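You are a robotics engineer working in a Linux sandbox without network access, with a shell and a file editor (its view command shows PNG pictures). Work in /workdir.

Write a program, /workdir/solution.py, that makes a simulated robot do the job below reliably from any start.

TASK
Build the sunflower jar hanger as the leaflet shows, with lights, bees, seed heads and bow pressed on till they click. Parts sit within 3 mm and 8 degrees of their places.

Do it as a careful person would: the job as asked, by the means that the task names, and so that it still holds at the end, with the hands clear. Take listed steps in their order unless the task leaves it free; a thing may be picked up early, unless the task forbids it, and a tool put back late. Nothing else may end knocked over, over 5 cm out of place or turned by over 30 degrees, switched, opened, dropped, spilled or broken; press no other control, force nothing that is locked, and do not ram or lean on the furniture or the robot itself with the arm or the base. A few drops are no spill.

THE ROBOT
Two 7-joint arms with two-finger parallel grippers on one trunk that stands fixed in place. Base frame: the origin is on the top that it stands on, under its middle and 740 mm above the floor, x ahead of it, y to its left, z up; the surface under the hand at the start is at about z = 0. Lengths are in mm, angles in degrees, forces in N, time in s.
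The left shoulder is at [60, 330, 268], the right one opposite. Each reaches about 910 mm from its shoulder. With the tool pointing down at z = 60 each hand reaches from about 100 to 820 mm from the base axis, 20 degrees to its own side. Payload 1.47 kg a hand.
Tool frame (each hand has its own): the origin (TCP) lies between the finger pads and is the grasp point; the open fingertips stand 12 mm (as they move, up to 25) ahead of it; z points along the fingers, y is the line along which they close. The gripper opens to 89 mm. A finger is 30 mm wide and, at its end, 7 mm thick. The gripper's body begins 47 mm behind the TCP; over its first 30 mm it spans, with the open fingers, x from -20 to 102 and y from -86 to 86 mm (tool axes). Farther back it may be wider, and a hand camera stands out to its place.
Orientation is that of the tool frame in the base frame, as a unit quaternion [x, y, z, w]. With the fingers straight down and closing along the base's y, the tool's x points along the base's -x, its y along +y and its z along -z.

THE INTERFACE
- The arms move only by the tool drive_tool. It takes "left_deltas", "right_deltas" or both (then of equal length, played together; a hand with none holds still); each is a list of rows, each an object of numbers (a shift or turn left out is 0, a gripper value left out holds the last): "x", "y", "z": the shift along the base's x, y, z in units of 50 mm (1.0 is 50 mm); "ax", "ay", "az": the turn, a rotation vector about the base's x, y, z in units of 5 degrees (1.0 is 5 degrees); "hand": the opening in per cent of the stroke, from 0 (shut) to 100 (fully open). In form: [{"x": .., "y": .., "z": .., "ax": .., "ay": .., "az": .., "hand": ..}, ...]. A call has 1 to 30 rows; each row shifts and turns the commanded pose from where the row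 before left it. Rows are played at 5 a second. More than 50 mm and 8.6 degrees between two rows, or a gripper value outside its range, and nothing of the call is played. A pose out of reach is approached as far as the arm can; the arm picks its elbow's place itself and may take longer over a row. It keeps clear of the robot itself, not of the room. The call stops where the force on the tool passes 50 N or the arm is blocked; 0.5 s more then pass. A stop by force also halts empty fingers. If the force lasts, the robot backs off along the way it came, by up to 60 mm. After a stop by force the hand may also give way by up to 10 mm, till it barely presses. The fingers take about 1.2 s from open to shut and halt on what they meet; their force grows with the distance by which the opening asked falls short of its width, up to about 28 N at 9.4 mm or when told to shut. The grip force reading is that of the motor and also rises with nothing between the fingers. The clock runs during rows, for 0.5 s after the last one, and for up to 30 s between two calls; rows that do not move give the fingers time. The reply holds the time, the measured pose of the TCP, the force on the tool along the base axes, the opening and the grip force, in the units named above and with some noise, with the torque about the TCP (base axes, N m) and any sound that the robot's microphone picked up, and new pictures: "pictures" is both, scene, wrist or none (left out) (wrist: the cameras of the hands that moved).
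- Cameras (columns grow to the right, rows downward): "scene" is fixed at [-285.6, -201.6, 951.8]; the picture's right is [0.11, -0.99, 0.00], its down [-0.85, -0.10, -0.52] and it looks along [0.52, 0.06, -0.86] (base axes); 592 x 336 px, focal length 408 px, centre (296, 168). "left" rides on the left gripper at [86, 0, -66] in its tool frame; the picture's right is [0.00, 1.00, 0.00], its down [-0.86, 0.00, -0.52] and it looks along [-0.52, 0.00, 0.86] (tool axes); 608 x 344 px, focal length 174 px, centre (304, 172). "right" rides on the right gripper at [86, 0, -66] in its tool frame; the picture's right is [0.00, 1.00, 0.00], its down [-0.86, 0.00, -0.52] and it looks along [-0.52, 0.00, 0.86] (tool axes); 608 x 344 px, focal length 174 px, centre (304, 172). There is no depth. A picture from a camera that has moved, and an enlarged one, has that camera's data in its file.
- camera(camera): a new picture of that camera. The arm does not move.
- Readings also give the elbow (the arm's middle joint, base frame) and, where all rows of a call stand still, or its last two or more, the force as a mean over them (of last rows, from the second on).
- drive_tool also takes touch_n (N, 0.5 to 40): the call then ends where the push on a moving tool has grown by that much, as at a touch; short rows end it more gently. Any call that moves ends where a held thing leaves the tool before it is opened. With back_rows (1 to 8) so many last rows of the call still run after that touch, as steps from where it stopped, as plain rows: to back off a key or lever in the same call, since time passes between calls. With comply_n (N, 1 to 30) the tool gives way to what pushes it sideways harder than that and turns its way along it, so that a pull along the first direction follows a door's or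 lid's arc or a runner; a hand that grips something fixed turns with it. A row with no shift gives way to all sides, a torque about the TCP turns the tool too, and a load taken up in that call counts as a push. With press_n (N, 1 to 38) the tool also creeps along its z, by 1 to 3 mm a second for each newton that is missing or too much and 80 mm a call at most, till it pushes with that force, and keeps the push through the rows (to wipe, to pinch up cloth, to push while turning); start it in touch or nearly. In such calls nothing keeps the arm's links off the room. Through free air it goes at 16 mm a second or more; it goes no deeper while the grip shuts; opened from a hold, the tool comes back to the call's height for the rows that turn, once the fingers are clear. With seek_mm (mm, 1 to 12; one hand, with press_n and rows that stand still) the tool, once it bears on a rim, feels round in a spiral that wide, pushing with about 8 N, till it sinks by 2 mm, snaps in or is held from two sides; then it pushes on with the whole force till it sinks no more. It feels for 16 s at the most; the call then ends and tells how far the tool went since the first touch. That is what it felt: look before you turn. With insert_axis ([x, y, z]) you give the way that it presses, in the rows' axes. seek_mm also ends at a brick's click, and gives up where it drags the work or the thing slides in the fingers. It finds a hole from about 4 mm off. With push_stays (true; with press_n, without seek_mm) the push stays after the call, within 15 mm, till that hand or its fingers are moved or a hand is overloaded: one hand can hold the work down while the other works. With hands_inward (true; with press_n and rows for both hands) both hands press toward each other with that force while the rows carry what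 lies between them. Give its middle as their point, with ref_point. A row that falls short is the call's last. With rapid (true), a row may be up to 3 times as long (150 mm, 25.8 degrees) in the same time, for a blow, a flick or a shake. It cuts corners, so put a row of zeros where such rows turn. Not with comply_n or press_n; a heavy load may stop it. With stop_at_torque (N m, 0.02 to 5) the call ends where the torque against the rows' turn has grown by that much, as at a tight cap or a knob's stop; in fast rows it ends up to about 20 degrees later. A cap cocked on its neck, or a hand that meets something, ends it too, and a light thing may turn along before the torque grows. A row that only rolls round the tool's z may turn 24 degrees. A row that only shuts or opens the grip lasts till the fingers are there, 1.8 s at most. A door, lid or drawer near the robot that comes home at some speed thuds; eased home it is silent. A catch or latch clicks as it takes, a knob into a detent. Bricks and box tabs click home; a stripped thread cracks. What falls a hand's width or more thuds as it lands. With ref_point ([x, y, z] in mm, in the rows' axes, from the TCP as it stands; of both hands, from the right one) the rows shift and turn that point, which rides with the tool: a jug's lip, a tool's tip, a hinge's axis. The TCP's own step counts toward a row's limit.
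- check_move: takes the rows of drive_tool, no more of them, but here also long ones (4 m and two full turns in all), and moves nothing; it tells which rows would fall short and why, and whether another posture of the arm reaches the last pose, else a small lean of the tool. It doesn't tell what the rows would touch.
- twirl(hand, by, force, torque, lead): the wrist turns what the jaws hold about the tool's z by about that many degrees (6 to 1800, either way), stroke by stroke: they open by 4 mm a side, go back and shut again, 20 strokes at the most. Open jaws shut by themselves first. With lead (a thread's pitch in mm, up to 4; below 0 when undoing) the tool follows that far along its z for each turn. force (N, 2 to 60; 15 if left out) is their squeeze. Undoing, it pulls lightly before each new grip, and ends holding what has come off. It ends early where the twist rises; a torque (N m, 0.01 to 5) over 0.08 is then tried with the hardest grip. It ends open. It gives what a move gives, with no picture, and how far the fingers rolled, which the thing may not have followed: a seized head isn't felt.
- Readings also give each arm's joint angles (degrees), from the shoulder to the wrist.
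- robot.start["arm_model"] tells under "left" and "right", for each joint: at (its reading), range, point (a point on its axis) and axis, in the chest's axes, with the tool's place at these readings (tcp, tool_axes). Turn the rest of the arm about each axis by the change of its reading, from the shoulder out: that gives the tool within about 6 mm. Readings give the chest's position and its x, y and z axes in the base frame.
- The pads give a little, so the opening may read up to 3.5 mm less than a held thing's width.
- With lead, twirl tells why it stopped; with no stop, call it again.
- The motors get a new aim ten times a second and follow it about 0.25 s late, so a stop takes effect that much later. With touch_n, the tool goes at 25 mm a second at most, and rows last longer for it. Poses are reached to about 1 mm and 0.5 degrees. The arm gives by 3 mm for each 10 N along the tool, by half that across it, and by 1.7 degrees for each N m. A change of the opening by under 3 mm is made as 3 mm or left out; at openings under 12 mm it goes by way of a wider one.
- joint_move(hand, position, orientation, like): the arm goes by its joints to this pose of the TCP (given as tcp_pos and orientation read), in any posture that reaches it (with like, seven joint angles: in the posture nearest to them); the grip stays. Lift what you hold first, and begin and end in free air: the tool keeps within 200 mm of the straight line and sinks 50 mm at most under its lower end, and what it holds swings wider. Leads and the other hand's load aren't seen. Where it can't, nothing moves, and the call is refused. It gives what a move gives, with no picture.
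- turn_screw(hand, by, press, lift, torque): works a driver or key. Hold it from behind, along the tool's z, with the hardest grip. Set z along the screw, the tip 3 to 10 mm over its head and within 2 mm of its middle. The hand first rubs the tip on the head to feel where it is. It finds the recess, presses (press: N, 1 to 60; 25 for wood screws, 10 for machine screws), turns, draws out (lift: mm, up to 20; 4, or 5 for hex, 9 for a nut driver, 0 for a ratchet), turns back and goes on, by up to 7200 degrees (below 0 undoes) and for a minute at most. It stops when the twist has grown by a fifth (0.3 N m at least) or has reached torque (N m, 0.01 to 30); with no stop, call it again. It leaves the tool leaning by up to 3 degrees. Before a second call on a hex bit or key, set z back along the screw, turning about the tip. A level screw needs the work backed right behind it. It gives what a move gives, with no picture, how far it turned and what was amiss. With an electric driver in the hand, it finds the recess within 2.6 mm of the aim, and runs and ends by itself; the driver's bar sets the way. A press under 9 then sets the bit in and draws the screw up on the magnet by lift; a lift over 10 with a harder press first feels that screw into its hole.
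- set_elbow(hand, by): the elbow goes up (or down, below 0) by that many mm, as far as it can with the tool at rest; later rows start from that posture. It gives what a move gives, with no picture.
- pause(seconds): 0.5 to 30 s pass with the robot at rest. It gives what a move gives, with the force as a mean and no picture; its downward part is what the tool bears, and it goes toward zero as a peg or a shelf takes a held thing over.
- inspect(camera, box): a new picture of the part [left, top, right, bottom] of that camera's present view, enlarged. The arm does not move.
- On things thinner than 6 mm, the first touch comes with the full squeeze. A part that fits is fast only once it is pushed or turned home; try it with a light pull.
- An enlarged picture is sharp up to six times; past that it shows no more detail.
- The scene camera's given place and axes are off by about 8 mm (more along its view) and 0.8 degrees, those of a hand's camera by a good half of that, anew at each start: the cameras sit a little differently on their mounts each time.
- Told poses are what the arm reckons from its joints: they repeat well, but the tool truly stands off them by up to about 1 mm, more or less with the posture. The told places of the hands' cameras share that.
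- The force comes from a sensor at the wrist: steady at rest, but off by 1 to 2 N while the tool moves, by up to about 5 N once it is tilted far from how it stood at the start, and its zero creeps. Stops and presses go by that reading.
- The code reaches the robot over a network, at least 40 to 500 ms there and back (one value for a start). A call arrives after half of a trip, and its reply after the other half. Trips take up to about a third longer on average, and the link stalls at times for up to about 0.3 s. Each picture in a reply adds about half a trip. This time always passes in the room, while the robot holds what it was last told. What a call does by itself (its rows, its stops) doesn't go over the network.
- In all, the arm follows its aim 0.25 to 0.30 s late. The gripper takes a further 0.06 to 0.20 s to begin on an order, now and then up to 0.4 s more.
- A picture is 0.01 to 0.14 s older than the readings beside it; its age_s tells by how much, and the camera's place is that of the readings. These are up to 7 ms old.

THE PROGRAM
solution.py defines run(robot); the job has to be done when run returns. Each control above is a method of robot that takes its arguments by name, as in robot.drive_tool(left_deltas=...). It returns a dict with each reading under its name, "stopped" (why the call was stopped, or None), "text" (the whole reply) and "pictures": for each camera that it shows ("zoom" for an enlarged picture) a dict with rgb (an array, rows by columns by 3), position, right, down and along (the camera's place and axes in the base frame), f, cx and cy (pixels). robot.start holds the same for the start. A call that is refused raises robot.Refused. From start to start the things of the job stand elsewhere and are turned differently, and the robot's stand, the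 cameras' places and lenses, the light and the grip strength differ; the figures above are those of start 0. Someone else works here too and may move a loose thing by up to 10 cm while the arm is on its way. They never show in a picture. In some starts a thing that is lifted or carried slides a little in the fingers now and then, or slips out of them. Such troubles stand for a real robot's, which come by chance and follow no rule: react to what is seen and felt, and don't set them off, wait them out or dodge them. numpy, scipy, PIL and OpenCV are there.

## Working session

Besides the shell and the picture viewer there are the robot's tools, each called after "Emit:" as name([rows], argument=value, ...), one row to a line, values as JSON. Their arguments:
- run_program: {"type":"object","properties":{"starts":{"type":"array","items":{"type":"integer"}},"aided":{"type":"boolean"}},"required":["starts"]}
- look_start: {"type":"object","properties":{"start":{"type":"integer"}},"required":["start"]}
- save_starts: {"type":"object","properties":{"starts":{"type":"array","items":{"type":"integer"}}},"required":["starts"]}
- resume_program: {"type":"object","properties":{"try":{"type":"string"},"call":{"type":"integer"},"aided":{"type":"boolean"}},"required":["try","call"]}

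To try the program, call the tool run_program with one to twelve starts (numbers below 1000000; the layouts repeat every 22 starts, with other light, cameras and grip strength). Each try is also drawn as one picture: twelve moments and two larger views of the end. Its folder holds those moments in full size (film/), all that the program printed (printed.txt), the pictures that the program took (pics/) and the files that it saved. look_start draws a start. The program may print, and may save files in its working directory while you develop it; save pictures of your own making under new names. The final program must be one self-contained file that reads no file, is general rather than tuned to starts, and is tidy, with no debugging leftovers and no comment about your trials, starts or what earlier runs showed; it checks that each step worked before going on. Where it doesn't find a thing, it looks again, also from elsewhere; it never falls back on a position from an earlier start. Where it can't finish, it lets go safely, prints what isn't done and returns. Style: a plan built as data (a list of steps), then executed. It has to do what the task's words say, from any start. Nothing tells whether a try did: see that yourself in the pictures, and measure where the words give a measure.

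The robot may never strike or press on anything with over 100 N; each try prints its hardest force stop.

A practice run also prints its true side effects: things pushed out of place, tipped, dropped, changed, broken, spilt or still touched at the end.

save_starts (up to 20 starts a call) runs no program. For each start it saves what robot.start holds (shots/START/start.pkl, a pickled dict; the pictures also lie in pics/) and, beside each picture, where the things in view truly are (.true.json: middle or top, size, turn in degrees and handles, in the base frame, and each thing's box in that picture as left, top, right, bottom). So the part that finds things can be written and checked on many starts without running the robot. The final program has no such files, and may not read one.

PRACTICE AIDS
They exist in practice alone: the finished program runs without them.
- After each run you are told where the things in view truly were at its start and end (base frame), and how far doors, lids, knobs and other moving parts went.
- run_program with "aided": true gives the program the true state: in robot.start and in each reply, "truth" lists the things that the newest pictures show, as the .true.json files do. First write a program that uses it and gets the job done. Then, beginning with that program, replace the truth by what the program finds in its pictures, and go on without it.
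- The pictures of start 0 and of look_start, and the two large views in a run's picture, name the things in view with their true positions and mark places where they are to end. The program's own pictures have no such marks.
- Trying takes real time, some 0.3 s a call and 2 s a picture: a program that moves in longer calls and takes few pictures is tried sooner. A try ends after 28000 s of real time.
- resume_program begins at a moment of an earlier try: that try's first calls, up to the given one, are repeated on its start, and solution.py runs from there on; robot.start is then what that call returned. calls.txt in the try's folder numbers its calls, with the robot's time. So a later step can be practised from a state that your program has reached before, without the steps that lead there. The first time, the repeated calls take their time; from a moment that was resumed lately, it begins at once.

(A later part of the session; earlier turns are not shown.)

```bash
cd /workdir; cat dev/src/40_picture.py dev/src/45_fit.py dev/src/50_finding.py
```

```text
# ---------------------------------------------------------------- pictures

@dataclass
class Picture:
    """A picture with its camera's pose (x right, y down, z along the view)."""
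    rgb: np.ndarray
    camera: np.ndarray
    f: float
    centre: np.ndarray
    hand: str = None
    tool: np.ndarray = None
    opening: float = STROKE
    white: np.ndarray = None
    hidden: np.ndarray = None
    gloom: float = 1.0  # share of the usual light that may be left in the shadows

    def __post_init__(self):
        if self.hidden is None:
            self.hidden = np.zeros(self.rgb.shape[:2], np.uint8)

    @cached_property
    def colours(self):
        """The colours as shares of the table's."""
        return blur(self.rgb, 0.7) / np.float32(self.white)

    def crop(self, points, margin, finest):
        """The part round the points, with no more than finest pixels per mm; None if it shows none of them."""
        pixels = self.project(points)
        ahead = pixels[:, 0] > -1e4
        if not ahead.any():
            return None
        scale = np.median(self.scale(points[ahead]))
        low = np.maximum(pixels[ahead].min(0) - margin * scale - 8, 0).astype(int)
        high = np.minimum(pixels[ahead].max(0) + margin * scale + 8, self.hidden.shape[::-1]).astype(int)
        k = min(finest / scale, 1.0)
        if (high - low).min() * k < 12:
            return None
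        rgb, hidden = (cv2.resize(a[low[1]:high[1], low[0]:high[0]], None, fx=k, fy=k, interpolation=how)
                       for a, how in ((self.rgb, cv2.INTER_AREA), (self.hidden, cv2.INTER_NEAREST)))
        return replace(self, rgb=rgb, hidden=hidden, f=self.f * k, centre=(self.centre - low + 0.5) * k - 0.5)

    def from_above(self, low, high, z=6.0, step=1.0):
        """The same view as a map of the level z between two corners, with step mm to the pixel."""
        eye, size = self.camera[:3, 3], np.int32((np.asarray(high) - low) / step)
        top = replace(self, camera=pose(eye, about(0, 180.0)), f=(eye[2] - z) / step,
                      centre=np.array([eye[0] - low[0], high[1] - eye[1]]) / step)
        source = self.crop(top.at_height(box((0, 0, 0), (*size, 0))[:, :2], z), 1e4, 2 / step) or self
        warp = source.matrix() @ inverse(top.matrix())
        top.rgb, top.hidden = (cv2.warpPerspective(a, warp, size, flags=how | cv2.WARP_INVERSE_MAP, borderValue=1)
                               for a, how in ((source.rgb, cv2.INTER_LINEAR), (source.hidden, cv2.INTER_NEAREST)))
        return top

    def matrix(self):
        """Turns a direction in the base's axes into a pixel."""
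        return np.array([[self.f, 0, self.centre[0]], [0, self.f, self.centre[1]], [0, 0, 1]]) @ self.camera[:3, :3].T

    def project(self, points):
        p = apply(inverse(self.camera), points)
        pixels = self.f * p[..., :2] / np.maximum(p[..., 2:], 1e-3) + self.centre
        return np.where(p[..., 2:] > 5, pixels, -1e4)

    def rays(self, pixels):
        d = (np.asarray(pixels, float) - self.centre) / self.f
        return np.concatenate([d, np.ones(d.shape[:-1] + (1,))], -1) @ self.camera[:3, :3].T

    def at_height(self, pixels, z):
        d, eye = self.rays(pixels), self.camera[:3, 3]
        return eye + d * (z - eye[2]) / np.minimum(d[..., 2:], -1e-3)

    def scale(self, points):
        """Pixels per mm at these points."""
        return self.f / np.maximum(apply(inverse(self.camera), points)[..., 2], 10.0)

    def shows(self, pixels, border=2):
        """Whether the pixels lie in the picture and aren't hidden by the robot."""
        h, w = self.hidden.shape
        u, v = pixels[..., 0], pixels[..., 1]
        inside = (u > border) & (u < w - 1 - border) & (v > border) & (v < h - 1 - border)
        return inside & (self.hidden[np.clip(v, 0, h - 1).astype(int), np.clip(u, 0, w - 1).astype(int)] == 0)

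    def hide(self, points):
        """Mark the outline of a convex body as hiding what lies behind it."""
        p = apply(inverse(self.camera), points)
        if p[:, 2].max() > 20:
            pixels = self.f * p[:, :2] / np.maximum(p[:, 2:], 8.0) + self.centre
            cv2.fillConvexPoly(self.hidden, cv2.convexHull(np.clip(pixels, -2e4, 2e4).astype(np.int32)), 1)

    def hide_fingers(self, margin):
        tip, y = fingertip(self.opening), self.opening / 2
        for s in (-1, 1):
            for x, y0, y1, z0, z1 in ((15, y, y + 7, tip - 40, tip), (9, y, y + 12, tip - 45, tip - 14),
                                      (16, y + 2, y + 20, tip - 56, tip - 38), (17, y + 8, y + 42, -80, tip - 50)):
                self.hide(apply(self.tool, box((-x, min(s * y0, s * y1), z0), (x, max(s * y0, s * y1), z1), margin)))
        self.hide(apply(self.tool, box((-20, -45, -75), (20, 45, -47), margin)))

    def hide_balls(self, balls):
        for ball in balls:
            self.hide(ball[:3] + ball[3] * SPHERE)


def box(low, high, margin=0.0):
    return np.array([[x, y, z] for x in (low[0] - margin, high[0] + margin)
                     for y in (low[1] - margin, high[1] + margin) for z in (low[2] - margin, high[2] + margin)], float)


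SPHERE = unit(np.array([[x, y, z] for x in (-1, 0, 1) for y in (-1, 0, 1) for z in (-1, 0, 1) if x or y or z], float))


def sample(image, pixels):
    """The image's values at these pixels, whatever the shape of their array."""
    grid = np.float32(pixels).reshape(-1, 2)
    padded = np.resize(grid, (len(grid) // 1024 + 1, 1024, 2))
    values = cv2.remap(image, padded, None, cv2.INTER_LINEAR, borderMode=cv2.BORDER_REPLICATE)
    return values.reshape((-1,) + image.shape[2:])[:len(grid)].reshape(pixels.shape[:-1] + image.shape[2:])


def blur(image, sigma):
    return cv2.GaussianBlur(np.float32(image), (0, 0), max(sigma, 0.1))


def smooth(image, sigma):
    """A wide blur, done at a quarter of the size."""
    small = cv2.resize(np.float32(image), None, fx=0.25, fy=0.25, interpolation=cv2.INTER_AREA)
    return cv2.resize(blur(small, sigma / 4), image.shape[1::-1])


def greyish(colours, within):
    """Whether colours, as shares of the table's, may be the table."""
    shade = colours.mean(-1)
    return (norm(colours - shade[..., None]) < within * shade) & (shade > 0.5)


# The leaflet's title and drawings: middle and half size on the sheet, and how dark they are.
LEAFLET_INK = [(-154, 220, 42, 22, .7), (-51, 220, 42, 22, .35), (52, 217, 42, 22, .4), (155, 220, 42, 22, .35),
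               (-154, 128, 42, 22, .35), (-51, 130, 42, 24, .35), (52, 130, 42, 24, .3), (148, 122, 42, 23, .3),
               (-138, 24, 33, 17, .35), (-25, 49, 56, 30, .9), (131, 45, 53, 35, .9), (-12, 289, 188, 9, .5)]


def on_leaflet(u, v):
    lean = np.radians(LEAFLET_LEAN)
    return np.stack([v * np.sin(lean), -u, v * np.cos(lean)], -1)


def find_leaflet(pictures, near=None):
    """The pose of the leaflet's foot, found by the pattern of its drawings, or None."""
    middle = apply(flat(550, -100) if near is None else near, on_leaflet(0.0, 150.0))

    def matcher(step):
        u, v = np.meshgrid(np.arange(-208.0, 209, 2), np.arange(4.0, 303, 2))
        ink = sum(dark * ((np.abs(u - a) < w) & (np.abs(v - b) < h)) for a, b, w, h, dark in LEAFLET_INK)
        pick = np.s_[step // 4::step // 2, step // 4::step // 2]
        ink, points = blur(ink, step / 4)[pick].ravel(), on_leaflet(u[pick], v[pick]).reshape(-1, 3)
        shades = []
        for p in pictures:
            red, sigma = np.log(p.rgb[..., 0] + 30.0), step / 2.5 * p.f / norm(middle - p.camera[:3, 3])
            shades.append(np.clip(blur(red, 6 * sigma + 8) - blur(red, sigma), -0.3, 0.4))

        def score(places):
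            T = np.array([flat(x, y, 0, yaw) for x, y, yaw in places])
            total = 0
            for p, shade in zip(pictures, shades):
                pixels = p.project(apply(T, points))
                seen = p.shows(pixels)
                count = np.maximum(seen.sum(1, keepdims=True), 1)
                a, b = [(x - (x * seen).sum(1, keepdims=True) / count) * seen for x in (sample(shade, pixels), ink)]
                match = (a * b).sum(1) / (np.maximum(norm(a), 0.04 * np.sqrt(count[:, 0])) * norm(b) + 1e-6)
                total = total + np.maximum(match, 0) ** 2 * seen.mean(1)
            return total
        return score

    if near is None:
        places = np.array([[*turned(np.array([ahead, aside]), yaw), yaw]
                           for yaw in range(-75, 76, 8) for ahead in range(200, 760, 20) for aside in range(-620, 621, 22)])
        scores = np.concatenate(list(map(matcher(24), np.array_split(places, 20))))
        guesses = places[np.argsort(-scores)[:12]]
    else:
        guesses = np.array([[*near[:2, 3], yaw_of(near)]])
    fine = matcher(8)
    fits = [minimize(lambda x: -fine([x])[0], guess, method="Nelder-Mead",
                     options=dict(initial_simplex=guess + np.diag([12, 12, 4, 0])[:, :3], xatol=0.3, fatol=1e-3))
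            for guess in guesses]
    best = min(fits, key=lambda found: found.fun)
    return flat(best.x[0], best.x[1], 0, best.x[2]) if best.fun < -0.3 else near
# ---------------------------------------------------------------- matching shapes to pictures

def misfit(colours, paint, gloom=1.0):
    """How far colours lie from what a paint (given by its number) may look like, in standard deviations."""
    nominal, (low, high, scatter) = PALETTE[paint, :3], np.moveaxis(PALETTE[paint, 3:], -1, 0)
    shade = np.clip((colours * nominal).sum(-1) / (nominal ** 2).sum(-1), gloom * low, high)
    return norm(colours - shade[..., None] * nominal) / scatter


def draw(picture, shape, T):
    """The number of the piece that each pixel shows (-1 for none), and the corners of each piece's outline."""
    pixels = np.float32(picture.project(apply(T, shape.points)))
    labels, outlines = np.full(picture.hidden.shape, -1, np.int16), {}
    for k in np.lexsort((-norm(apply(T, shape.middles) - picture.camera[:3, 3]), shape.layers[:-1])).tolist():
        index = np.arange(shape.first[k], shape.first[k + 1])
        index = index[pixels[index, 0] > -1e4]
        if len(index) > 2:
            outlines[k] = index[cv2.convexHull(pixels[index], returnPoints=False)[:, 0]]
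            cv2.fillConvexPoly(labels, np.int32(np.round(pixels[outlines[k]] * 16)), k, shift=4)
    return labels, outlines


def edges(picture, shape, T, spacing=4.0):
    """Points on the shape's visible edges: place on the shape, pixel, outward normal, paint inside and outside."""
    labels, outlines = draw(picture, shape, T)
    corners, rows = picture.project(apply(T, shape.points)), [np.zeros((0, 6))]
    for k, index in outlines.items():
        index = np.r_[index, index[0]]
        sides = np.diff(corners[index], axis=0)
        run = np.r_[0, np.cumsum(np.minimum(norm(sides), 1500))]
        at = np.interp(np.arange(spacing / 2, run[-1], spacing), run, np.arange(len(run)))
        side, share = at.astype(int), at[:, None] % 1
        rows.append(np.c_[shape.points[index[side]] * (1 - share) + shape.points[index[side + 1]] * share,
                          unit(sides[side, ::-1] * [1, -1]), np.full(len(at), k)])
    rows = np.vstack(rows)
    pixels = picture.project(apply(T, rows[:, :3]))
    seen = picture.shows(pixels - 3 * rows[:, 3:5]) & picture.shows(pixels + 3 * rows[:, 3:5])
    points, normals, piece, pixels = rows[seen, :3], rows[seen, 3:5], rows[seen, 5].astype(int), pixels[seen]
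    inner, outer = (labels[tuple(np.int32(np.round(pixels + s * normals)).T[::-1])] for s in (-1.3, 2.0))
    keep = (inner == piece) & ((shape.paints[outer] != shape.paints[piece]) | (shape.layers[outer] != shape.layers[piece]))
    return points[keep], pixels[keep], normals[keep], shape.paints[piece[keep]], shape.paints[outer[keep]]


def edge_profiles(picture, pixels, normals, inside, outside, reach):
    """Along each normal: the places (pixels from the start) of steps in colour, and how well each suits the paints."""
    steps = np.arange(-reach - 3, reach + 4)
    line = pixels[:, None] + steps[:, None] * normals[:, None]
    colours = sample(picture.colours, line)
    step = norm(colours[:, 2:] - colours[:, :-2])
    before, here, after = step[:, 1:-3], step[:, 2:-2], step[:, 3:-1]
    places = steps[3:-3] + np.clip(0.5 * (before - after) / np.minimum(before - 2 * here + after, -1e-6), -0.5, 0.5)
    inner, outer = colours[:, 1:-5], colours[:, 5:-1]

    def suits(colours, paint):
        return 1 / (1 + (misfit(colours, paint[:, None], picture.gloom) / 3.5) ** 2)

    beyond = np.where(outside[:, None] < 0, 1.2 - 0.6 * suits(outer, inside), 0.3 + 0.7 * suits(outer, outside))
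    faint = 0.05 * (0.4 + norm(colours[:, 3:-3]))
    worth = here ** 2 / (here ** 2 + faint ** 2) * suits(inner, inside) * np.minimum(beyond, 1)
    return places, worth * (here >= before) * (here > after) * picture.shows(line[:, 3:-3])


def fit(pictures, shape, place, doubt, reaches=(4.0, 1.5, 0.7)):
    """Fit a shape's edges to pictures.

    place(x, picture) is the shape's pose for the unknowns x, which lie near 0 within about doubt.
    Returns x, and the share of the edges that were found.
    """
    doubt = np.asarray(doubt, float)
    x, found = np.zeros(len(doubt)), 0.0
    for reach in reaches:
        slopes, places, worths, blurs, bold = [], [], [], [], []
        for whole in pictures:
            T = place(x, whole)
            p = whole.crop(apply(T, shape.points), 2 * reach + 3, 7 / reach)
            points, pixels, normals, inside, outside = edges(p, shape, T) if p else [()] * 5
            if len(points) < 8:
                continue
            scale = p.scale(apply(T, points))[:, None]
            at, worth = edge_profiles(p, pixels, normals, inside, outside, 8)
            moved = np.array([p.project(apply(place(x + 0.01 * e, whole), points)) for e in np.eye(len(x))])
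            slopes.append(((moved - pixels) * normals).sum(-1).T / 0.01 / scale)
            places.append(at / scale)
            worths.append(worth)
            blurs.append(1 / scale)
            bold.append(np.where(inside == outside, 0.2, 1.0))
        if not slopes:
            return x, 0.0
        J, places, worths, pixel = (np.vstack(a) for a in (slopes, places, worths, blurs))
        dx, rows = np.zeros(len(x)), np.arange(len(J))
        for width in np.repeat([1.0, 0.5, 0.25], 3) * reach:
            width = np.maximum(width, pixel)
            weights = worths / (1 + ((places - (J @ dx)[:, None]) / width) ** 2) ** 2
            best = weights.argmax(1)
            w = weights[rows, best] / (pixel[:, 0] + 0.2) ** 2
            dx = np.linalg.solve(J.T * w @ J + np.diag(doubt ** -2), J.T * w @ places[rows, best] - x / doubt ** 2)
        x = x + dx
        found = np.average((worths * (np.abs(places - (J @ dx)[:, None]) < 0.25 + pixel)).max(1), weights=np.hstack(bold))
    return x, found
# ---------------------------------------------------------------- finding things in pictures

LEVEL = np.array([1, 1, 0.01, 0.01, 0.01, 1])
GOOD, FAIR = 0.72, 0.62  # least quality of a fit that counts: for a new find, and for a thing that was expected there


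def refine(pictures, thing, doubt, reaches, sunk=0.0):
    """Fit a thing to pictures, moving it along and about the base's axes; returns it and the quality of the fit."""
    shape = thing.kind.shape.above(sunk) if sunk > 0 else thing.kind.shape
    pivot = pose(thing.middle)
    start = inverse(pivot) @ thing.pose
    x, found = fit(pictures, shape, lambda x, _: pivot @ twist(x) @ start, doubt, reaches)
    return Thing(thing.kind, pivot @ twist(x) @ start), found / thing.kind.clear


class Map:
    """A picture as seen from straight above, and what is still unexplained in it."""

    def __init__(self, picture, low, high, step, of_interest=None):
        self.picture, self.step, self.top = picture, step, picture.from_above(low, high, step=step)
        self.seen = np.float32(self.top.hidden == 0)
        if of_interest:
            pixels = np.moveaxis(np.indices(self.seen.shape)[::-1], 0, -1)
            self.seen *= of_interest(self.top.at_height(pixels, 6.0))
        table = (self.seen * greyish(self.top.colours, 0.1))[..., None]
        self.colours = self.top.colours / np.maximum(
            (smooth(self.top.colours * table, 30 / step) + 0.02) / (smooth(table, 30 / step)[..., None] + 0.02), 0.1)
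        self.costs = {}
        self.open = self.cost(list(PAINTS).index("table")).copy()

    def cost(self, paint):
        """For each pixel, 0 if it looks like that paint, up to 1 if it doesn't."""
        if paint not in self.costs:
            self.costs[paint] = self.seen * np.minimum(misfit(self.colours, paint) / 3.5, 1) ** 2
        return self.costs[paint]

    def paints(self, thing):
        return thing.kind.shape.paints[draw(self.top, thing.kind.shape, thing.pose)[0]]

    def explain(self, thing):
        paints = self.paints(thing)
        self.open = np.where(cv2.erode(np.uint8(paints >= 0), np.ones((5, 5))), self.seen, self.open)
        for paint in np.unique(paints[paints >= 0]):
            area = cv2.dilate(np.uint8(paints == paint), np.ones((5, 5))) > 0
            self.open[area] = np.minimum(self.open, self.cost(paint))[area]

    def sees(self, points):
        pixels = self.top.project(points)
        return self.top.shows(pixels, 0) & (sample(self.seen, pixels) > 0.5)

    def patches(self, least):
        """Masks of the unexplained patches that are at least that wide."""
        size = max(round(least / self.step), 1)
        mask = cv2.morphologyEx(np.uint8(self.open > 0.55), cv2.MORPH_OPEN, np.ones((size, size)))
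        count, labels = cv2.connectedComponents(cv2.dilate(mask, np.ones((7, 7))))
        return [(labels == k) & (mask > 0) for k in range(1, count)]

    def matches(self, kind, rest, patch):
        """Places on the patch where that kind would explain most, turn by turn: (area explained, share of it, pose)."""
        rows, columns = np.nonzero(patch)
        pixel = np.array([columns.min() + columns.max(), rows.min() + rows.max()]) // 2
        middle = self.top.at_height(pixel, 6.0)
        points = apply(rest, kind.shape.points)
        half = int((norm(points[:, :2]).max() + points[:, 2].max()) / self.step) + 2
        span = np.array([np.ptp(columns), np.ptp(rows)]) // 2 + int(8 / self.step)
        canvas = replace(self.top, centre=self.top.centre - pixel + half, hidden=np.zeros((2 * half + 1,) * 2, np.uint8))
        shift = np.c_[np.eye(2), span + half - pixel]
        gains = {paint: cv2.warpAffine(np.float32(self.open - self.cost(paint)), shift, 2 * (span + half) + 1)
                 for paint in np.unique(kind.shape.paints[:-1])}
        step = np.clip(np.degrees(3 * self.step / norm(points[:, :2]).max()), 5, 20)
        found = []
        for yaw in kind.yaws(step) if rest[2, 2] > 0.9 else np.arange(0, 360, 20):
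            T = flat(*middle[:2], 0, yaw) @ rest
            paints = kind.shape.paints[draw(canvas, kind.shape, T)[0]]
            total = sum(cv2.matchTemplate(gain, np.float32(paints == paint), cv2.TM_CCORR) for paint, gain in gains.items())
            _, best, _, at = cv2.minMaxLoc(total)
            found.append((best * self.step ** 2, best / max((paints >= 0).sum(), 1),
                          flat(*(np.array(at) - span) * self.step * [1, -1]) @ T))
        return sorted(found, key=lambda match: -match[0])

    def recognise(self, patch, others):
        """The thing that explains most of the patch and whose edges are there, or None."""
        options = []
        for kind in LOOSE_KINDS:
            gain = self.open[patch] - np.min([self.cost(paint)[patch] for paint in set(kind.shape.paints[:-1])], 0)
            if np.maximum(gain, 0).sum() * self.step ** 2 > 0.1 * kind.shape.area:
                options += [(kind, self.matches(kind, rest, patch)) for rest in kind.rests]
        best, best_quality, least_gain = None, GOOD, 0.0
        for kind, matches in sorted(options, key=lambda option: -option[1][0][0]):
            gain, share, _ = matches[0]
            if gain < least_gain or share < 0.08:
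                continue
            guesses = [self.settle(Thing(kind, T), others) for T in distinct([T for _, _, T in matches], kind.guesses)]
            for keep, reaches in ((4, (4,)), (1, (3, 1.5, 1))):
                fits = sorted((refine([self.picture], guess, LEVEL * [4, 4, 1, 1, 1, 12], reaches) for guess in guesses),
                              key=lambda found: -found[1])
                guesses = [thing for thing, _ in fits[:keep]]
            if fits[0][1] > best_quality:
                (best, best_quality), least_gain = fits[0], max(least_gain, 0.7 * gain)
        return best if best and self.sees(best.cloud).mean() > 0.55 else None

    def settle(self, thing, others):
        """Slide the thing along the line of sight till it rests on the table or on the others."""
        line = self.picture.camera[:3, 3] - thing.middle
        for other in sorted(others, key=lambda other: -other.pose[2, 3] - other.kind.deck):
            moved = Thing(thing.kind, pose(line * (other.pose[2, 3] + other.kind.deck) / line[2]) @ thing.pose)
            if other.kind.deck and other.covers(moved.middle):
                return moved
        return thing

    def things(self, others):
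        """The things that the picture shows besides the others, and points on whatever else stands out."""
        found, rest = [], np.zeros_like(self.open, bool)
        for other in others:
            self.explain(other)
        patches = self.patches(5)
        while patches:
            patch = max(patches, key=np.sum)
            thing = self.recognise(patch, others + found)
            if thing and all(norm(thing.middle - other.middle) > 6 for other in found):
                found.append(thing)
                self.explain(thing)
            else:
                rest |= patch
            patches = [patch for patch in self.patches(5) if (patch & ~rest).any()]
        unknown = cv2.morphologyEx(np.uint8(rest & (self.open > 0.55)), cv2.MORPH_OPEN, np.ones((7, 7)))
        return found, self.top.at_height(3 * np.argwhere(unknown[::3, ::3])[:, ::-1], 6.0)


def distinct(poses, count):
    """The first few of these poses that are turned well apart."""
    chosen = []
    for T in poses:
        if len(chosen) < count and all(apart(T, other)[1] > min(35, 300 / count) for other in chosen):
            chosen.append(T)
    return chosen


def rough_boards(picture):
    """The likeliest poses of the board in a picture, and the share of the board that they explain."""
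    top = Map(picture, (-300, -900), (950, 900), 4.0)
    blue = top.open - top.cost(list(PAINTS).index("blue")) > 0.4
    count, labels = cv2.connectedComponents(cv2.morphologyEx(np.uint8(blue), cv2.MORPH_OPEN, np.ones((4, 4))))
    if count < 2:
        return [], 0.0
    patch = cv2.dilate(np.uint8(labels == 1 + np.bincount(labels.ravel())[1:].argmax()), np.ones((30, 30)))
    matches = top.matches(BOARD, np.eye(4), patch)
    return distinct([T for _, _, T in matches], 2), matches[0][1]
```

```bash
cd /workdir; cat dev/dbg.py dev/ed.py dev/build.py dev/allplan.sh dev/t_plan.py dev/lows.py dev/sumr.py dev/t_why.py; ls dev runs
```

```text
"dev wrapper: trace.txt, ov/*.jpg overlays, pics pickles, worker states"
from kit import *
from surv import tname
import main, traceback, io
OBJ={}
for k in [BOARD,*LOOSE_KINDS]:
    OBJ['k'+k.name]=k
    for i,h in enumerate(k.holds): OBJ[f'h{i}{k.name}']=h
for s in PLAN: OBJ['s'+s.name]=s
IDS={id(v):k for k,v in OBJ.items()}
class P(pickle.Pickler):
    def persistent_id(s,o): return IDS.get(id(o))
class U(pickle.Unpickler):
    def persistent_load(s,k): return OBJ[k]
def dump(o,f): P(open(f,'wb')).dump(o)
def undump(f): return U(open(f,'rb')).load()
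def r1(a,n=1): return np.round(np.asarray(a,float),n).tolist()
def instrument(robot,resume=None):
    R=Logged(robot); out=open('trace.txt','w'); os.makedirs('ov',exist_ok=True); os.makedirs('st',exist_ok=True); S=dict(w=None,fits=[],t0=time.time())
    def tr(*a): print(f"[{R.n} {S['w'].reading.get('t',0):.0f}s]",*a,file=out,flush=True)
    def wrapm(cls,name,before=None,after=None):
        old=getattr(cls,name)
        def f(self,*a,**k):
            S['w']=self; c0=time.process_time(); ctx=before(self,*a,**k) if before else None
            try: r=old(self,*a,**k)
            except Trouble as e:
                if after and name in('sight_held','sight_board'): save(name+'_FAIL')
                raise
            if after: after(self,r,ctx,time.process_time()-c0,*a,**k)
            return r
        setattr(cls,name,f)
    oldref=main.refine
    def refine(pictures,thing,*a,**k):
        r=oldref(pictures,thing,*a,**k); S['fits'].append((pictures,thing,r)); return r
    main.refine=refine
    def save(name,best=None):
        if not S['fits']: return 0
        pics,guess,(th,q)=best or max(S['fits'],key=lambda f:f[2][1]); p=pics[-1]
        im=overlay(p,[th],1,14); 
        if max(im.shape)<400: im=overlay(p,[th],400/max(im.shape),14)
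        cv2.putText(im,'%d %s q%.2f'%(R.n,th.kind.name,q),(2,14),0,0.5,(0,0,255),1); cv2.imwrite(f'ov/{R.n:04d}_{name}.jpg',im)
        dump(dict(pics=[pack(p) for p in pics],guess=guess,thing=th,q=q,truth=list(R.truth.values()),board=S['w'].board.pose,held=S['w'].held),f'st/{R.n:04d}_{name}.pkl')
        return q
    def clear(s,*a,**k): S['fits']=[]; R.truth={}
    def truthof(th):
        c=[t for t in R.truth.values() if tname(t)==th.kind.name and 'centre' in t]
        if not c: return ''
        t=min(c,key=lambda t:norm(np.array(t['centre'])-th.middle)); return '' if norm(np.array(t['centre'])-th.middle)>40 else f"T{t['centre']} y{t['yaw']} tilt{t['tilt']} z{t['foot_top_z']}"
    def desc(th): return f'{th.kind.name}@{r1(th.middle)} y{yaw_of(th.pose):.1f} l{lean_of(th.pose):.1f}'
    W=main.Worker
    wrapm(W,'get_bearings',after=lambda s,r,c,dt:tr('bearings leaflet',r1(s.leaflet[:2,3]),r1(yaw_of(s.leaflet)),desc(s.board),truthof(s.board),'cpu%.0f'%dt))
    def b_held(s,whole): clear(s); return s.held.tool.copy()
    wrapm(W,'sight_held',b_held,lambda s,r,c,dt,whole:tr('  held q%.2f'%save('held'),'n',len(S['fits']),'moved',r1(difference(inverse(c),inverse(s.held.tool))),'w',s.opening(s.held.hand),desc(r),truthof(r)))
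    def b_board(s,*a,**k): clear(s); return s.board.pose.copy()
    wrapm(W,'sight_board',b_board,lambda s,r,c,dt,whole,near,*a:tr('  board q%.2f'%save('board'),'n',len(S['fits']),'moved',r1(apply(s.board.pose@inverse(c),near)-near),r1(difference(c,s.board.pose)[3:],2)))
    def b_stock(s,*a,**k): clear(s); S['map']=None; return list(s.things)
    oldthings=main.Map.things
    def things(self,others):
        r=oldthings(self,others); S['map']=(self,others,*r); return r
    main.Map.things=things
    def a_stock(s,r,old,dt,whole,middle,radius,*a,**k):
        if not S['map']: return tr('  stock nothing')
        m,others,th,unk=S['map']
        tr('  stock',r1(middle[:2],0),radius,'cpu%.0f'%dt,'found',[f'{t.kind.name}{r1(t.middle[:2],0)}' for t in th] if len(th)>2 else [desc(t)+' '+truthof(t) for t in th],'unk',len(unk),'known',len(s.things))
        im=np.clip(m.colours[...,::-1]*150,0,255).astype(np.uint8); im[m.seen==0]//=3; k=2 if radius<200 else 1; im=cv2.resize(im,None,fx=k,fy=k)
        for t in th:
            for a in edges(m.top,t.kind.shape,t.pose,2.5)[1]: cv2.circle(im,tuple(np.int32(((a+.5)*k-.5)*16)),8,(255,0,255),-1,cv2.LINE_AA,4)
            cv2.putText(im,t.kind.name,tuple(np.int32(m.top.project(t.middle)*k+[10,-20])),0,0.4,(255,0,0),1)
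        for a in m.top.project(unk): cv2.circle(im,tuple(np.int32(a*k)),1,(0,0,255),-1)
        cv2.putText(im,'%d'%R.n,(2,14),0,0.5,(0,0,255),1); cv2.imwrite(f'ov/{R.n:04d}_stock.jpg',im)
        dump(dict(pics=[pack(m.picture)],middle=middle,radius=radius,others=others,found=th,truth=list(R.truth.values())),f'st/{R.n:04d}_stock.pkl')
    wrapm(W,'take_stock',b_stock,a_stock)
    def a_plan(s,t,c,dt,step): tr(' plan',step.name,'cpu%.0f'%dt,*([desc(t.thing),t.hand,'c%.1f'%t.cost,'tilt%.0f'%lean_of(t.thing.pose@t.tool),'open',t.opening,'' if t.spot is None else f'-> {r1(t.spot[:2,3],0)}'] if t else ['None']))
    wrapm(W,'plan',after=a_plan)
    wrapm(W,'plan_press',after=lambda s,r,c,dt,*a:tr('  pressplan',r[0],'tilt%.0f'%lean_of(r[1]),'ease',s.ease))
    wrapm(W,'pick',after=lambda s,r,c,dt,t:tr('  picked w',s.opening(t.hand)))
    wrapm(W,'lower',after=lambda s,r,c,dt,hand,goal,force,*a:tr('  lower F',force,'left %.1f'%r,'off',r1(s.tool(hand)[:2,3]-goal[:2,3]),'F',r1(s.force(hand))))
    wrapm(W,'press',after=lambda s,r,c,dt,*a:tr('  PRESS',a[0].name,r,'clicks',int(s.clicked),'maxF %.0f'%R.maxf),before=lambda s,*a:setattr(R,'maxf',0))
    def a_sits(s,ok,c,dt,step,guess,whole,within):
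        q=save('sits' if s.held else 'check',S['fits'][-1]); seat=s.board.pose@step.seat; th=S['fits'][-1][2][0]
        rel=min((difference(np.eye(4),inverse(T)@th.pose) for T in step.kind.alike(seat)),key=lambda d:norm(d[3:]))
        tr('  sits' if s.held else '  CHECK',step.name,ok,'q%.2f'%q,'rel',r1(rel),desc(th),truthof(th))
    wrapm(W,'sits',clear,a_sits)
    def b_step(s,step):
        tr('STEP',step.name,'real %.0f'%(time.time()-S['t0'])); dump({k:v for k,v in s.__dict__.items() if k!='robot' and k!='reading'}|dict(reading={k:v for k,v in s.reading.items() if k not in('pictures','truth')}),f'st/{R.n:04d}_state.pkl')
    wrapm(W,'carry_out',b_step)
    def b_rec(s,t):
        tr('TROUBLE',type(t).__name__,t,*([] if isinstance(t,Trouble) else traceback.format_exception(t))); dump({k:v for k,v in s.__dict__.items() if k!='robot' and k!='reading'}|dict(reading={k:v for k,v in s.reading.items() if k not in('pictures','truth')}),f'st/{R.n:04d}_trouble.pkl')
    wrapm(W,'recover',b_rec)
    if resume:
        def gb(self): S['w']=self; st=undump(resume); self.__dict__.update(st)
        W.get_bearings=gb
    main.print=lambda *a:(tr('PRINT',*a),'Not done' in a[0] and print(a[0][:60]))
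    try: main.run(R)
    except Exception: traceback.print_exc(file=sys.stdout); traceback.print_exc(file=out)
    if S['w']: tr('END real %.0f'%(time.time()-S['t0']))
def restore(f):
    st=undump(f); w=main.Worker.__new__(main.Worker); w.__dict__.update(dict(ease=0.0,inserted_by=None,clicked=False)|st); return w
def sub(f,a,b,n=1):
    import glob
    f=glob.glob('/workdir/dev/src/'+f+'*')[0]
    s=open(f).read(); assert s.count(a)>=1,(f,a); assert n==0 or s.count(a)==1,('many',f,a); open(f,'w').write(s.replace(a,b))
def setm(f,name,text):
    "replace a method or function by name"
    import glob,re
    f=glob.glob('/workdir/dev/src/'+f+'*')[0]; L=open(f).read().split('\n')
    i=[k for k,l in enumerate(L) if re.match(r'\s*def '+name+r'\(',l)]; assert len(i)==1,(name,i); i=i[0]; ind=len(L[i])-len(L[i].lstrip()); j=i+1
    while j<len(L) and (not L[j].strip() or len(L[j])-len(L[j].lstrip())>ind): j+=1
    while not L[j-1].strip(): j-=1
    L[i:j]=text.strip('\n').split('\n') if text else []; open(f,'w').write('\n'.join(L))
import glob,sys,shutil
s='\n\n'.join(open(f).read().rstrip('\n')+'\n' for f in sorted(glob.glob('/workdir/dev/src/*.py')))
open('/workdir/dev/main.py','w').write(s)
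if 'final' in sys.argv: open('/workdir/solution.py','w').write(s)
cd /workdir/dev; export OMP_NUM_THREADS=1 OPENBLAS_NUM_THREADS=1; (python3 t_plan.py 0 1 2 3 4 5 6 7 8 9 10 > /tmp/p1.txt 2>&1 &  python3 t_plan.py 11 12 13 14 15 16 17 18 19 20 21 > /tmp/p2.txt 2>&1; wait); cat /tmp/p1.txt /tmp/p2.txt | sed -E 's/ [01]s//g; s/ +/ /g' | python3 -c "
import sys,re
for l in sys.stdin:
    p=l.strip().split('; '); h=' '.join(p[0].split(' ')[:2]); p[0]=' '.join(p[0].split(' ')[2:])
    print(h,'; '.join(x for x in p if '!!' in x or 'EASE' in x or 'rror' in x or 'via' in x and not x.startswith('light') or re.search(r'c(1\d)\.',x)))"
from surv import *
K={k.name:k for k in LOOSE_KINDS}
D=sum((pickle.load(open(f,'rb')) for f in ('/workdir/dev/d1.pkl','/workdir/dev/d2.pkl')),[])
def world(n):
    L=load(n); w=Worker(Fake(n)); w.leaflet=L['leaflet']; w.board=Thing(BOARD,L['board']); w.lay_out_cells(); w.seen[:]=True
    for d in [d for d in D if d['n']==n][::-1]:
        for name,P in d['things']:
            t=Thing(K[name],P)
            cnt=sum(o.kind is t.kind for o in w.things)
            if cnt<{'leaf':3,'bee':3,'light':5}.get(name,1) and all(norm(t.middle-o.middle)>(12 if t.kind is not o.kind else 25) or (t.bears(o) or o.bears(t)) for o in w.things): w.things.append(t)
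    return w
if __name__=='__main__':
  for n in map(int,sys.argv[1:]):
    w=world(n); out=[]; t00=time.time()
    for step in PLAN:
        for k in range(4):
            t0=time.time(); tr=w.plan(step); dt=time.time()-t0
            if tr is None:
                out.append(f'!!{step.name} NONE ({[np.round(t.middle[:2]).tolist() for t in w.things if t.kind is step.kind]}) {dt:.0f}s'); w.done.append(step); break
            w.things.remove(tr.thing); w.ease and out.append(f'EASE {step.name} c{tr.cost:.1f}')
            tilt=lean_of(tr.thing.pose@tr.tool)
            if tr.spot is None:
                if tr.cost>9 or dt>5 or tilt>20: out.append(f'{step.name} {tr.hand[0]} c{tr.cost:.1f} tilt{tilt:.0f} {dt:.0f}s')
                if step.clicks:
                    h,g,q=w.plan_press(step,tr.hand)
                    if lean_of(g)>1 or w.ease: out.append(f'EASE{w.ease} press {step.name} {h[0]} t{lean_of(g):.0f}')
                w.done.append(step); break
            if step.kind is not LIGHT or k>0 or dt>8 or tr.thing.kind is not LIGHT: out.append(f'{step.name}: via({tr.thing.kind.name} {tr.hand[0]} c{tr.cost:.1f} tilt{tilt:.0f} {np.round(tr.thing.middle[:2])}->{np.round(tr.spot[:2,3])} {dt:.0f}s)')
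            w.things.append(Thing(tr.thing.kind,tr.spot))
        else: out.append(f'!!{step.name} LOOP'); w.done.append(step)
    print(n,'%.0fs'%(time.time()-t00),'; '.join(out),flush=True)
import sys,glob,re
from collections import defaultdict
R=defaultdict(list)
for run in sys.argv[1:]:
  for d in sorted(glob.glob(f'/workdir/runs/{run}_start*')):
    step=None; cur=[]; ins=False
    for l in open(d+'/trace.txt'):
        m=re.match(r'\[(\d+) (\d+)s\] +(.*)',l)
        if not m: continue
        t=m[3]
        if t.startswith('STEP'):
            step=t[5:t.index(' real')]; cur=[]; R[step].append(cur)
        if t.startswith('board'): ins=True
        if t.startswith(('plan','sits')): ins=False
        if ins and t.startswith(('lower F 4','lower F 8')): cur.append(('+' if 'F 8 left' in t else '')+t.split()[4])
for k,v in R.items(): print(f'{k:18s}',' | '.join(' '.join(c) for c in v))
import sys,glob,re
for d in sorted(glob.glob(f'/workdir/runs/{sys.argv[1]}_start*')):
    L=open(d+'/trace.txt').read().split('\n'); step=''; out=[]; last=None
    for l in L:
        m=re.match(r'\[(\d+) (\d+)s\] +(.*)',l)
        if not m:
            if l.strip(): out.append(l[:100])
            continue
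        t=m[3]
        if t.startswith('STEP'): step=t[5:t.index(' real')]; low=0
        if t.startswith('TROUBLE'):
            if t==last: out[-1]+='+'
            else: out.append(f'{m[1]} {step}: {t.split(" ",2)[2][:70]}')
            last=t
        if t.startswith('lower F 4'):
            low+=1
            if low==3: out.append(f'{m[1]} {step}: 3+ lowerings')
        if t.startswith('PRESS') and 'clicks 0' in t: out.append(f'{m[1]} {t}')
        if t.startswith(('CHECK','sits')) and 'False' in t: out.append(f'{m[1]} {t[:90]}')
        if t.startswith('PRINT') and (':' not in t or 'Not done' in t or 'Stopped' in t): out.append(t[6:70])
        if t.startswith('END'): out.append(f'{m[2]}s {t}')
    print(d[14:],' | '.join(out))
from t_plan import *
def terms(sp,T):
    small=sp.pads; pads,rest=apply(T,small[:,:3]),apply(T,sp.rest[:,:3]); r=sp.rest[:,3]
    return dict(proom=sp.from_room(pads,small[:,3])-6,pth=sp.from_things(pads,small[:,3])-1.5,prob=gap_between(pads,small[:,3],sp.robot[:,:3],sp.robot[:,3])-4,room=sp.from_room(rest,r)-8,th=sp.from_things(rest,r)-4,tab=(rest[...,2]-r).min(-1)-6,rob=gap_between(rest,r,sp.robot[:,:3],sp.robot[:,3])-6)
def aterms(sp,q):
    frames,places,tools=chain(sp.hand,q); links,radii=link_balls(frames,places),ARM_BALLS[:,4]; hand=np.vstack([sp.rest,sp.pads[::5]])
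    front=np.concatenate([links[:,WRIST_BALLS],apply(tools,hand[:,:3])],1); fr=np.concatenate([radii[WRIST_BALLS],hand[:,3]])
    return dict(room=sp.from_room(links,radii)-20,tab=(links[...,2]-radii).min(-1)-25,th=sp.from_things(links[:,WRIST_BALLS],radii[WRIST_BALLS])-4,rob=gap_between(links[:,5:],radii[5:],sp.robot[:,:3],sp.robot[:,3])-10,own=gap_between(front,fr,links[:,SHOULDER_BALLS],radii[SHOULDER_BALLS])-6,cam=gap_between(apply(tools,sp.rest[-5:,:3]),sp.rest[-5:,3],links[:,6:14],radii[6:14])-4)
def why(sp,T):
    T=T.reshape(-1,4,4); T=T[np.unique(np.round(T,1).reshape(-1,16),axis=0,return_index=True)[1]]; c=sp.reach(T)[0]
    if np.isfinite(c).any(): return f'ok {np.isfinite(c).sum()}/{len(T)} c{c.min():.1f}'
    t=terms(sp,T); k=list(t); m=np.array(list(t.values())); g=m.min(0); out=[]
    q,i=postures(sp.hand,T,7)
    if not len(q): return 'no IK'
    a=aterms(sp,q); am=np.array(list(a.values())); tot=np.minimum(am.min(0),g[i]); seen=set()
    for j in np.argsort(-tot):
        if i[j] in seen: continue
        seen.add(i[j]); out.append(f"[y{yaw_of(T[i[j]]):.0f} t{lean_of(T[i[j]]):.0f} hand {k[m[:,i[j]].argmin()]}{g[i[j]]:.0f} arm {list(a)[am[:,j].argmin()]}{am[:,j].min():.0f}]")
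        if len(out)==2: break
    return ' '.join(out)
for n in map(int,sys.argv[1:] if __name__=="__main__" else []):
    w=world(n)
    for step in PLAN:
        for k in range(4):
            tr=w.plan(step)
            if tr is None or k==3:
                print(n,step.name,'seat',apply(w.board.pose,step.seat[:3,3]).round(),'board yaw %.0f'%yaw_of(w.board.pose))
                for hand in HANDS:
                    H=step.kind.holds[0]; print('  seat',hand,why(w.space_for(hand,H.width+8),step.kind.alike(w.board.pose@step.seat)[:,None]@H.tools))
                    for t in [t for t in w.things if t.kind is step.kind][:1]:
                        H=[h for h in t.kind.holds if h.rest is t.rest][0]; print('  pick',hand,t.middle.round(),why(w.space_for(hand,H.width+7,(t,)),t.pose@H.tools))
                w.done.append(step); break
            w.things.remove(tr.thing)
            if tr.spot is None: w.done.append(step); break
            w.things.append(Thing(tr.thing.kind,tr.spot))
dev:
__pycache__
allplan.sh
ba.py
ba0.npy
base.py
boardtop.py
build.py
cal.pkl
d1.pkl
d2.pkl
dbg.py
ed.py
exp.py
exp2.py
kin.py
kit.py
lab.pkl
leaflets.pkl
lows.py
main.py
mont.py
probe_all.pkl
show.py
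src
sumr.py
surv.py
t_bias.py
t_bow.py
t_cal.py
t_det.py
t_det2.py
t_det3.py
t_feat.py
t_give.py
t_hand.py
t_leaflet.py
t_paint.py
t_parts.py
t_parts2.py
t_plan.py
t_probe.py
t_probe2.py
t_ref.py
t_tune.py
t_why.py
truthall.py
wrapper.py

runs:
003_start0
004_start0
005_start0
006_start1
007_start1
008_start1
009_start1
010_start1
011_start1
012_start1
013_start1
014_start1
015_start0
015_start18
015_start2
015_start3
016_start18
017_start0
017_start18
017_start2
017_start3
018_start1
018_start10
018_start11
018_start4
018_start5
018_start6
018_start7
018_start8
018_start9
019_start12
019_start13
019_start14
019_start15
019_start16
019_start17
019_start19
019_start20
019_start21
020_start16
020_start9
021_start14
021_start15
021_start16
021_start5
021_start8
021_start9
022_start9
023_start9
024_start14
024_start16
024_start5
024_start9
025_start10
025_start11
025_start14
025_start16
025_start5
025_start9
026_start0
026_start1
026_start10
026_start11
026_start12
026_start18
026_start2
026_start20
026_start3
026_start4
026_start6
026_start7
027_start12
028_start16
028_start9
```

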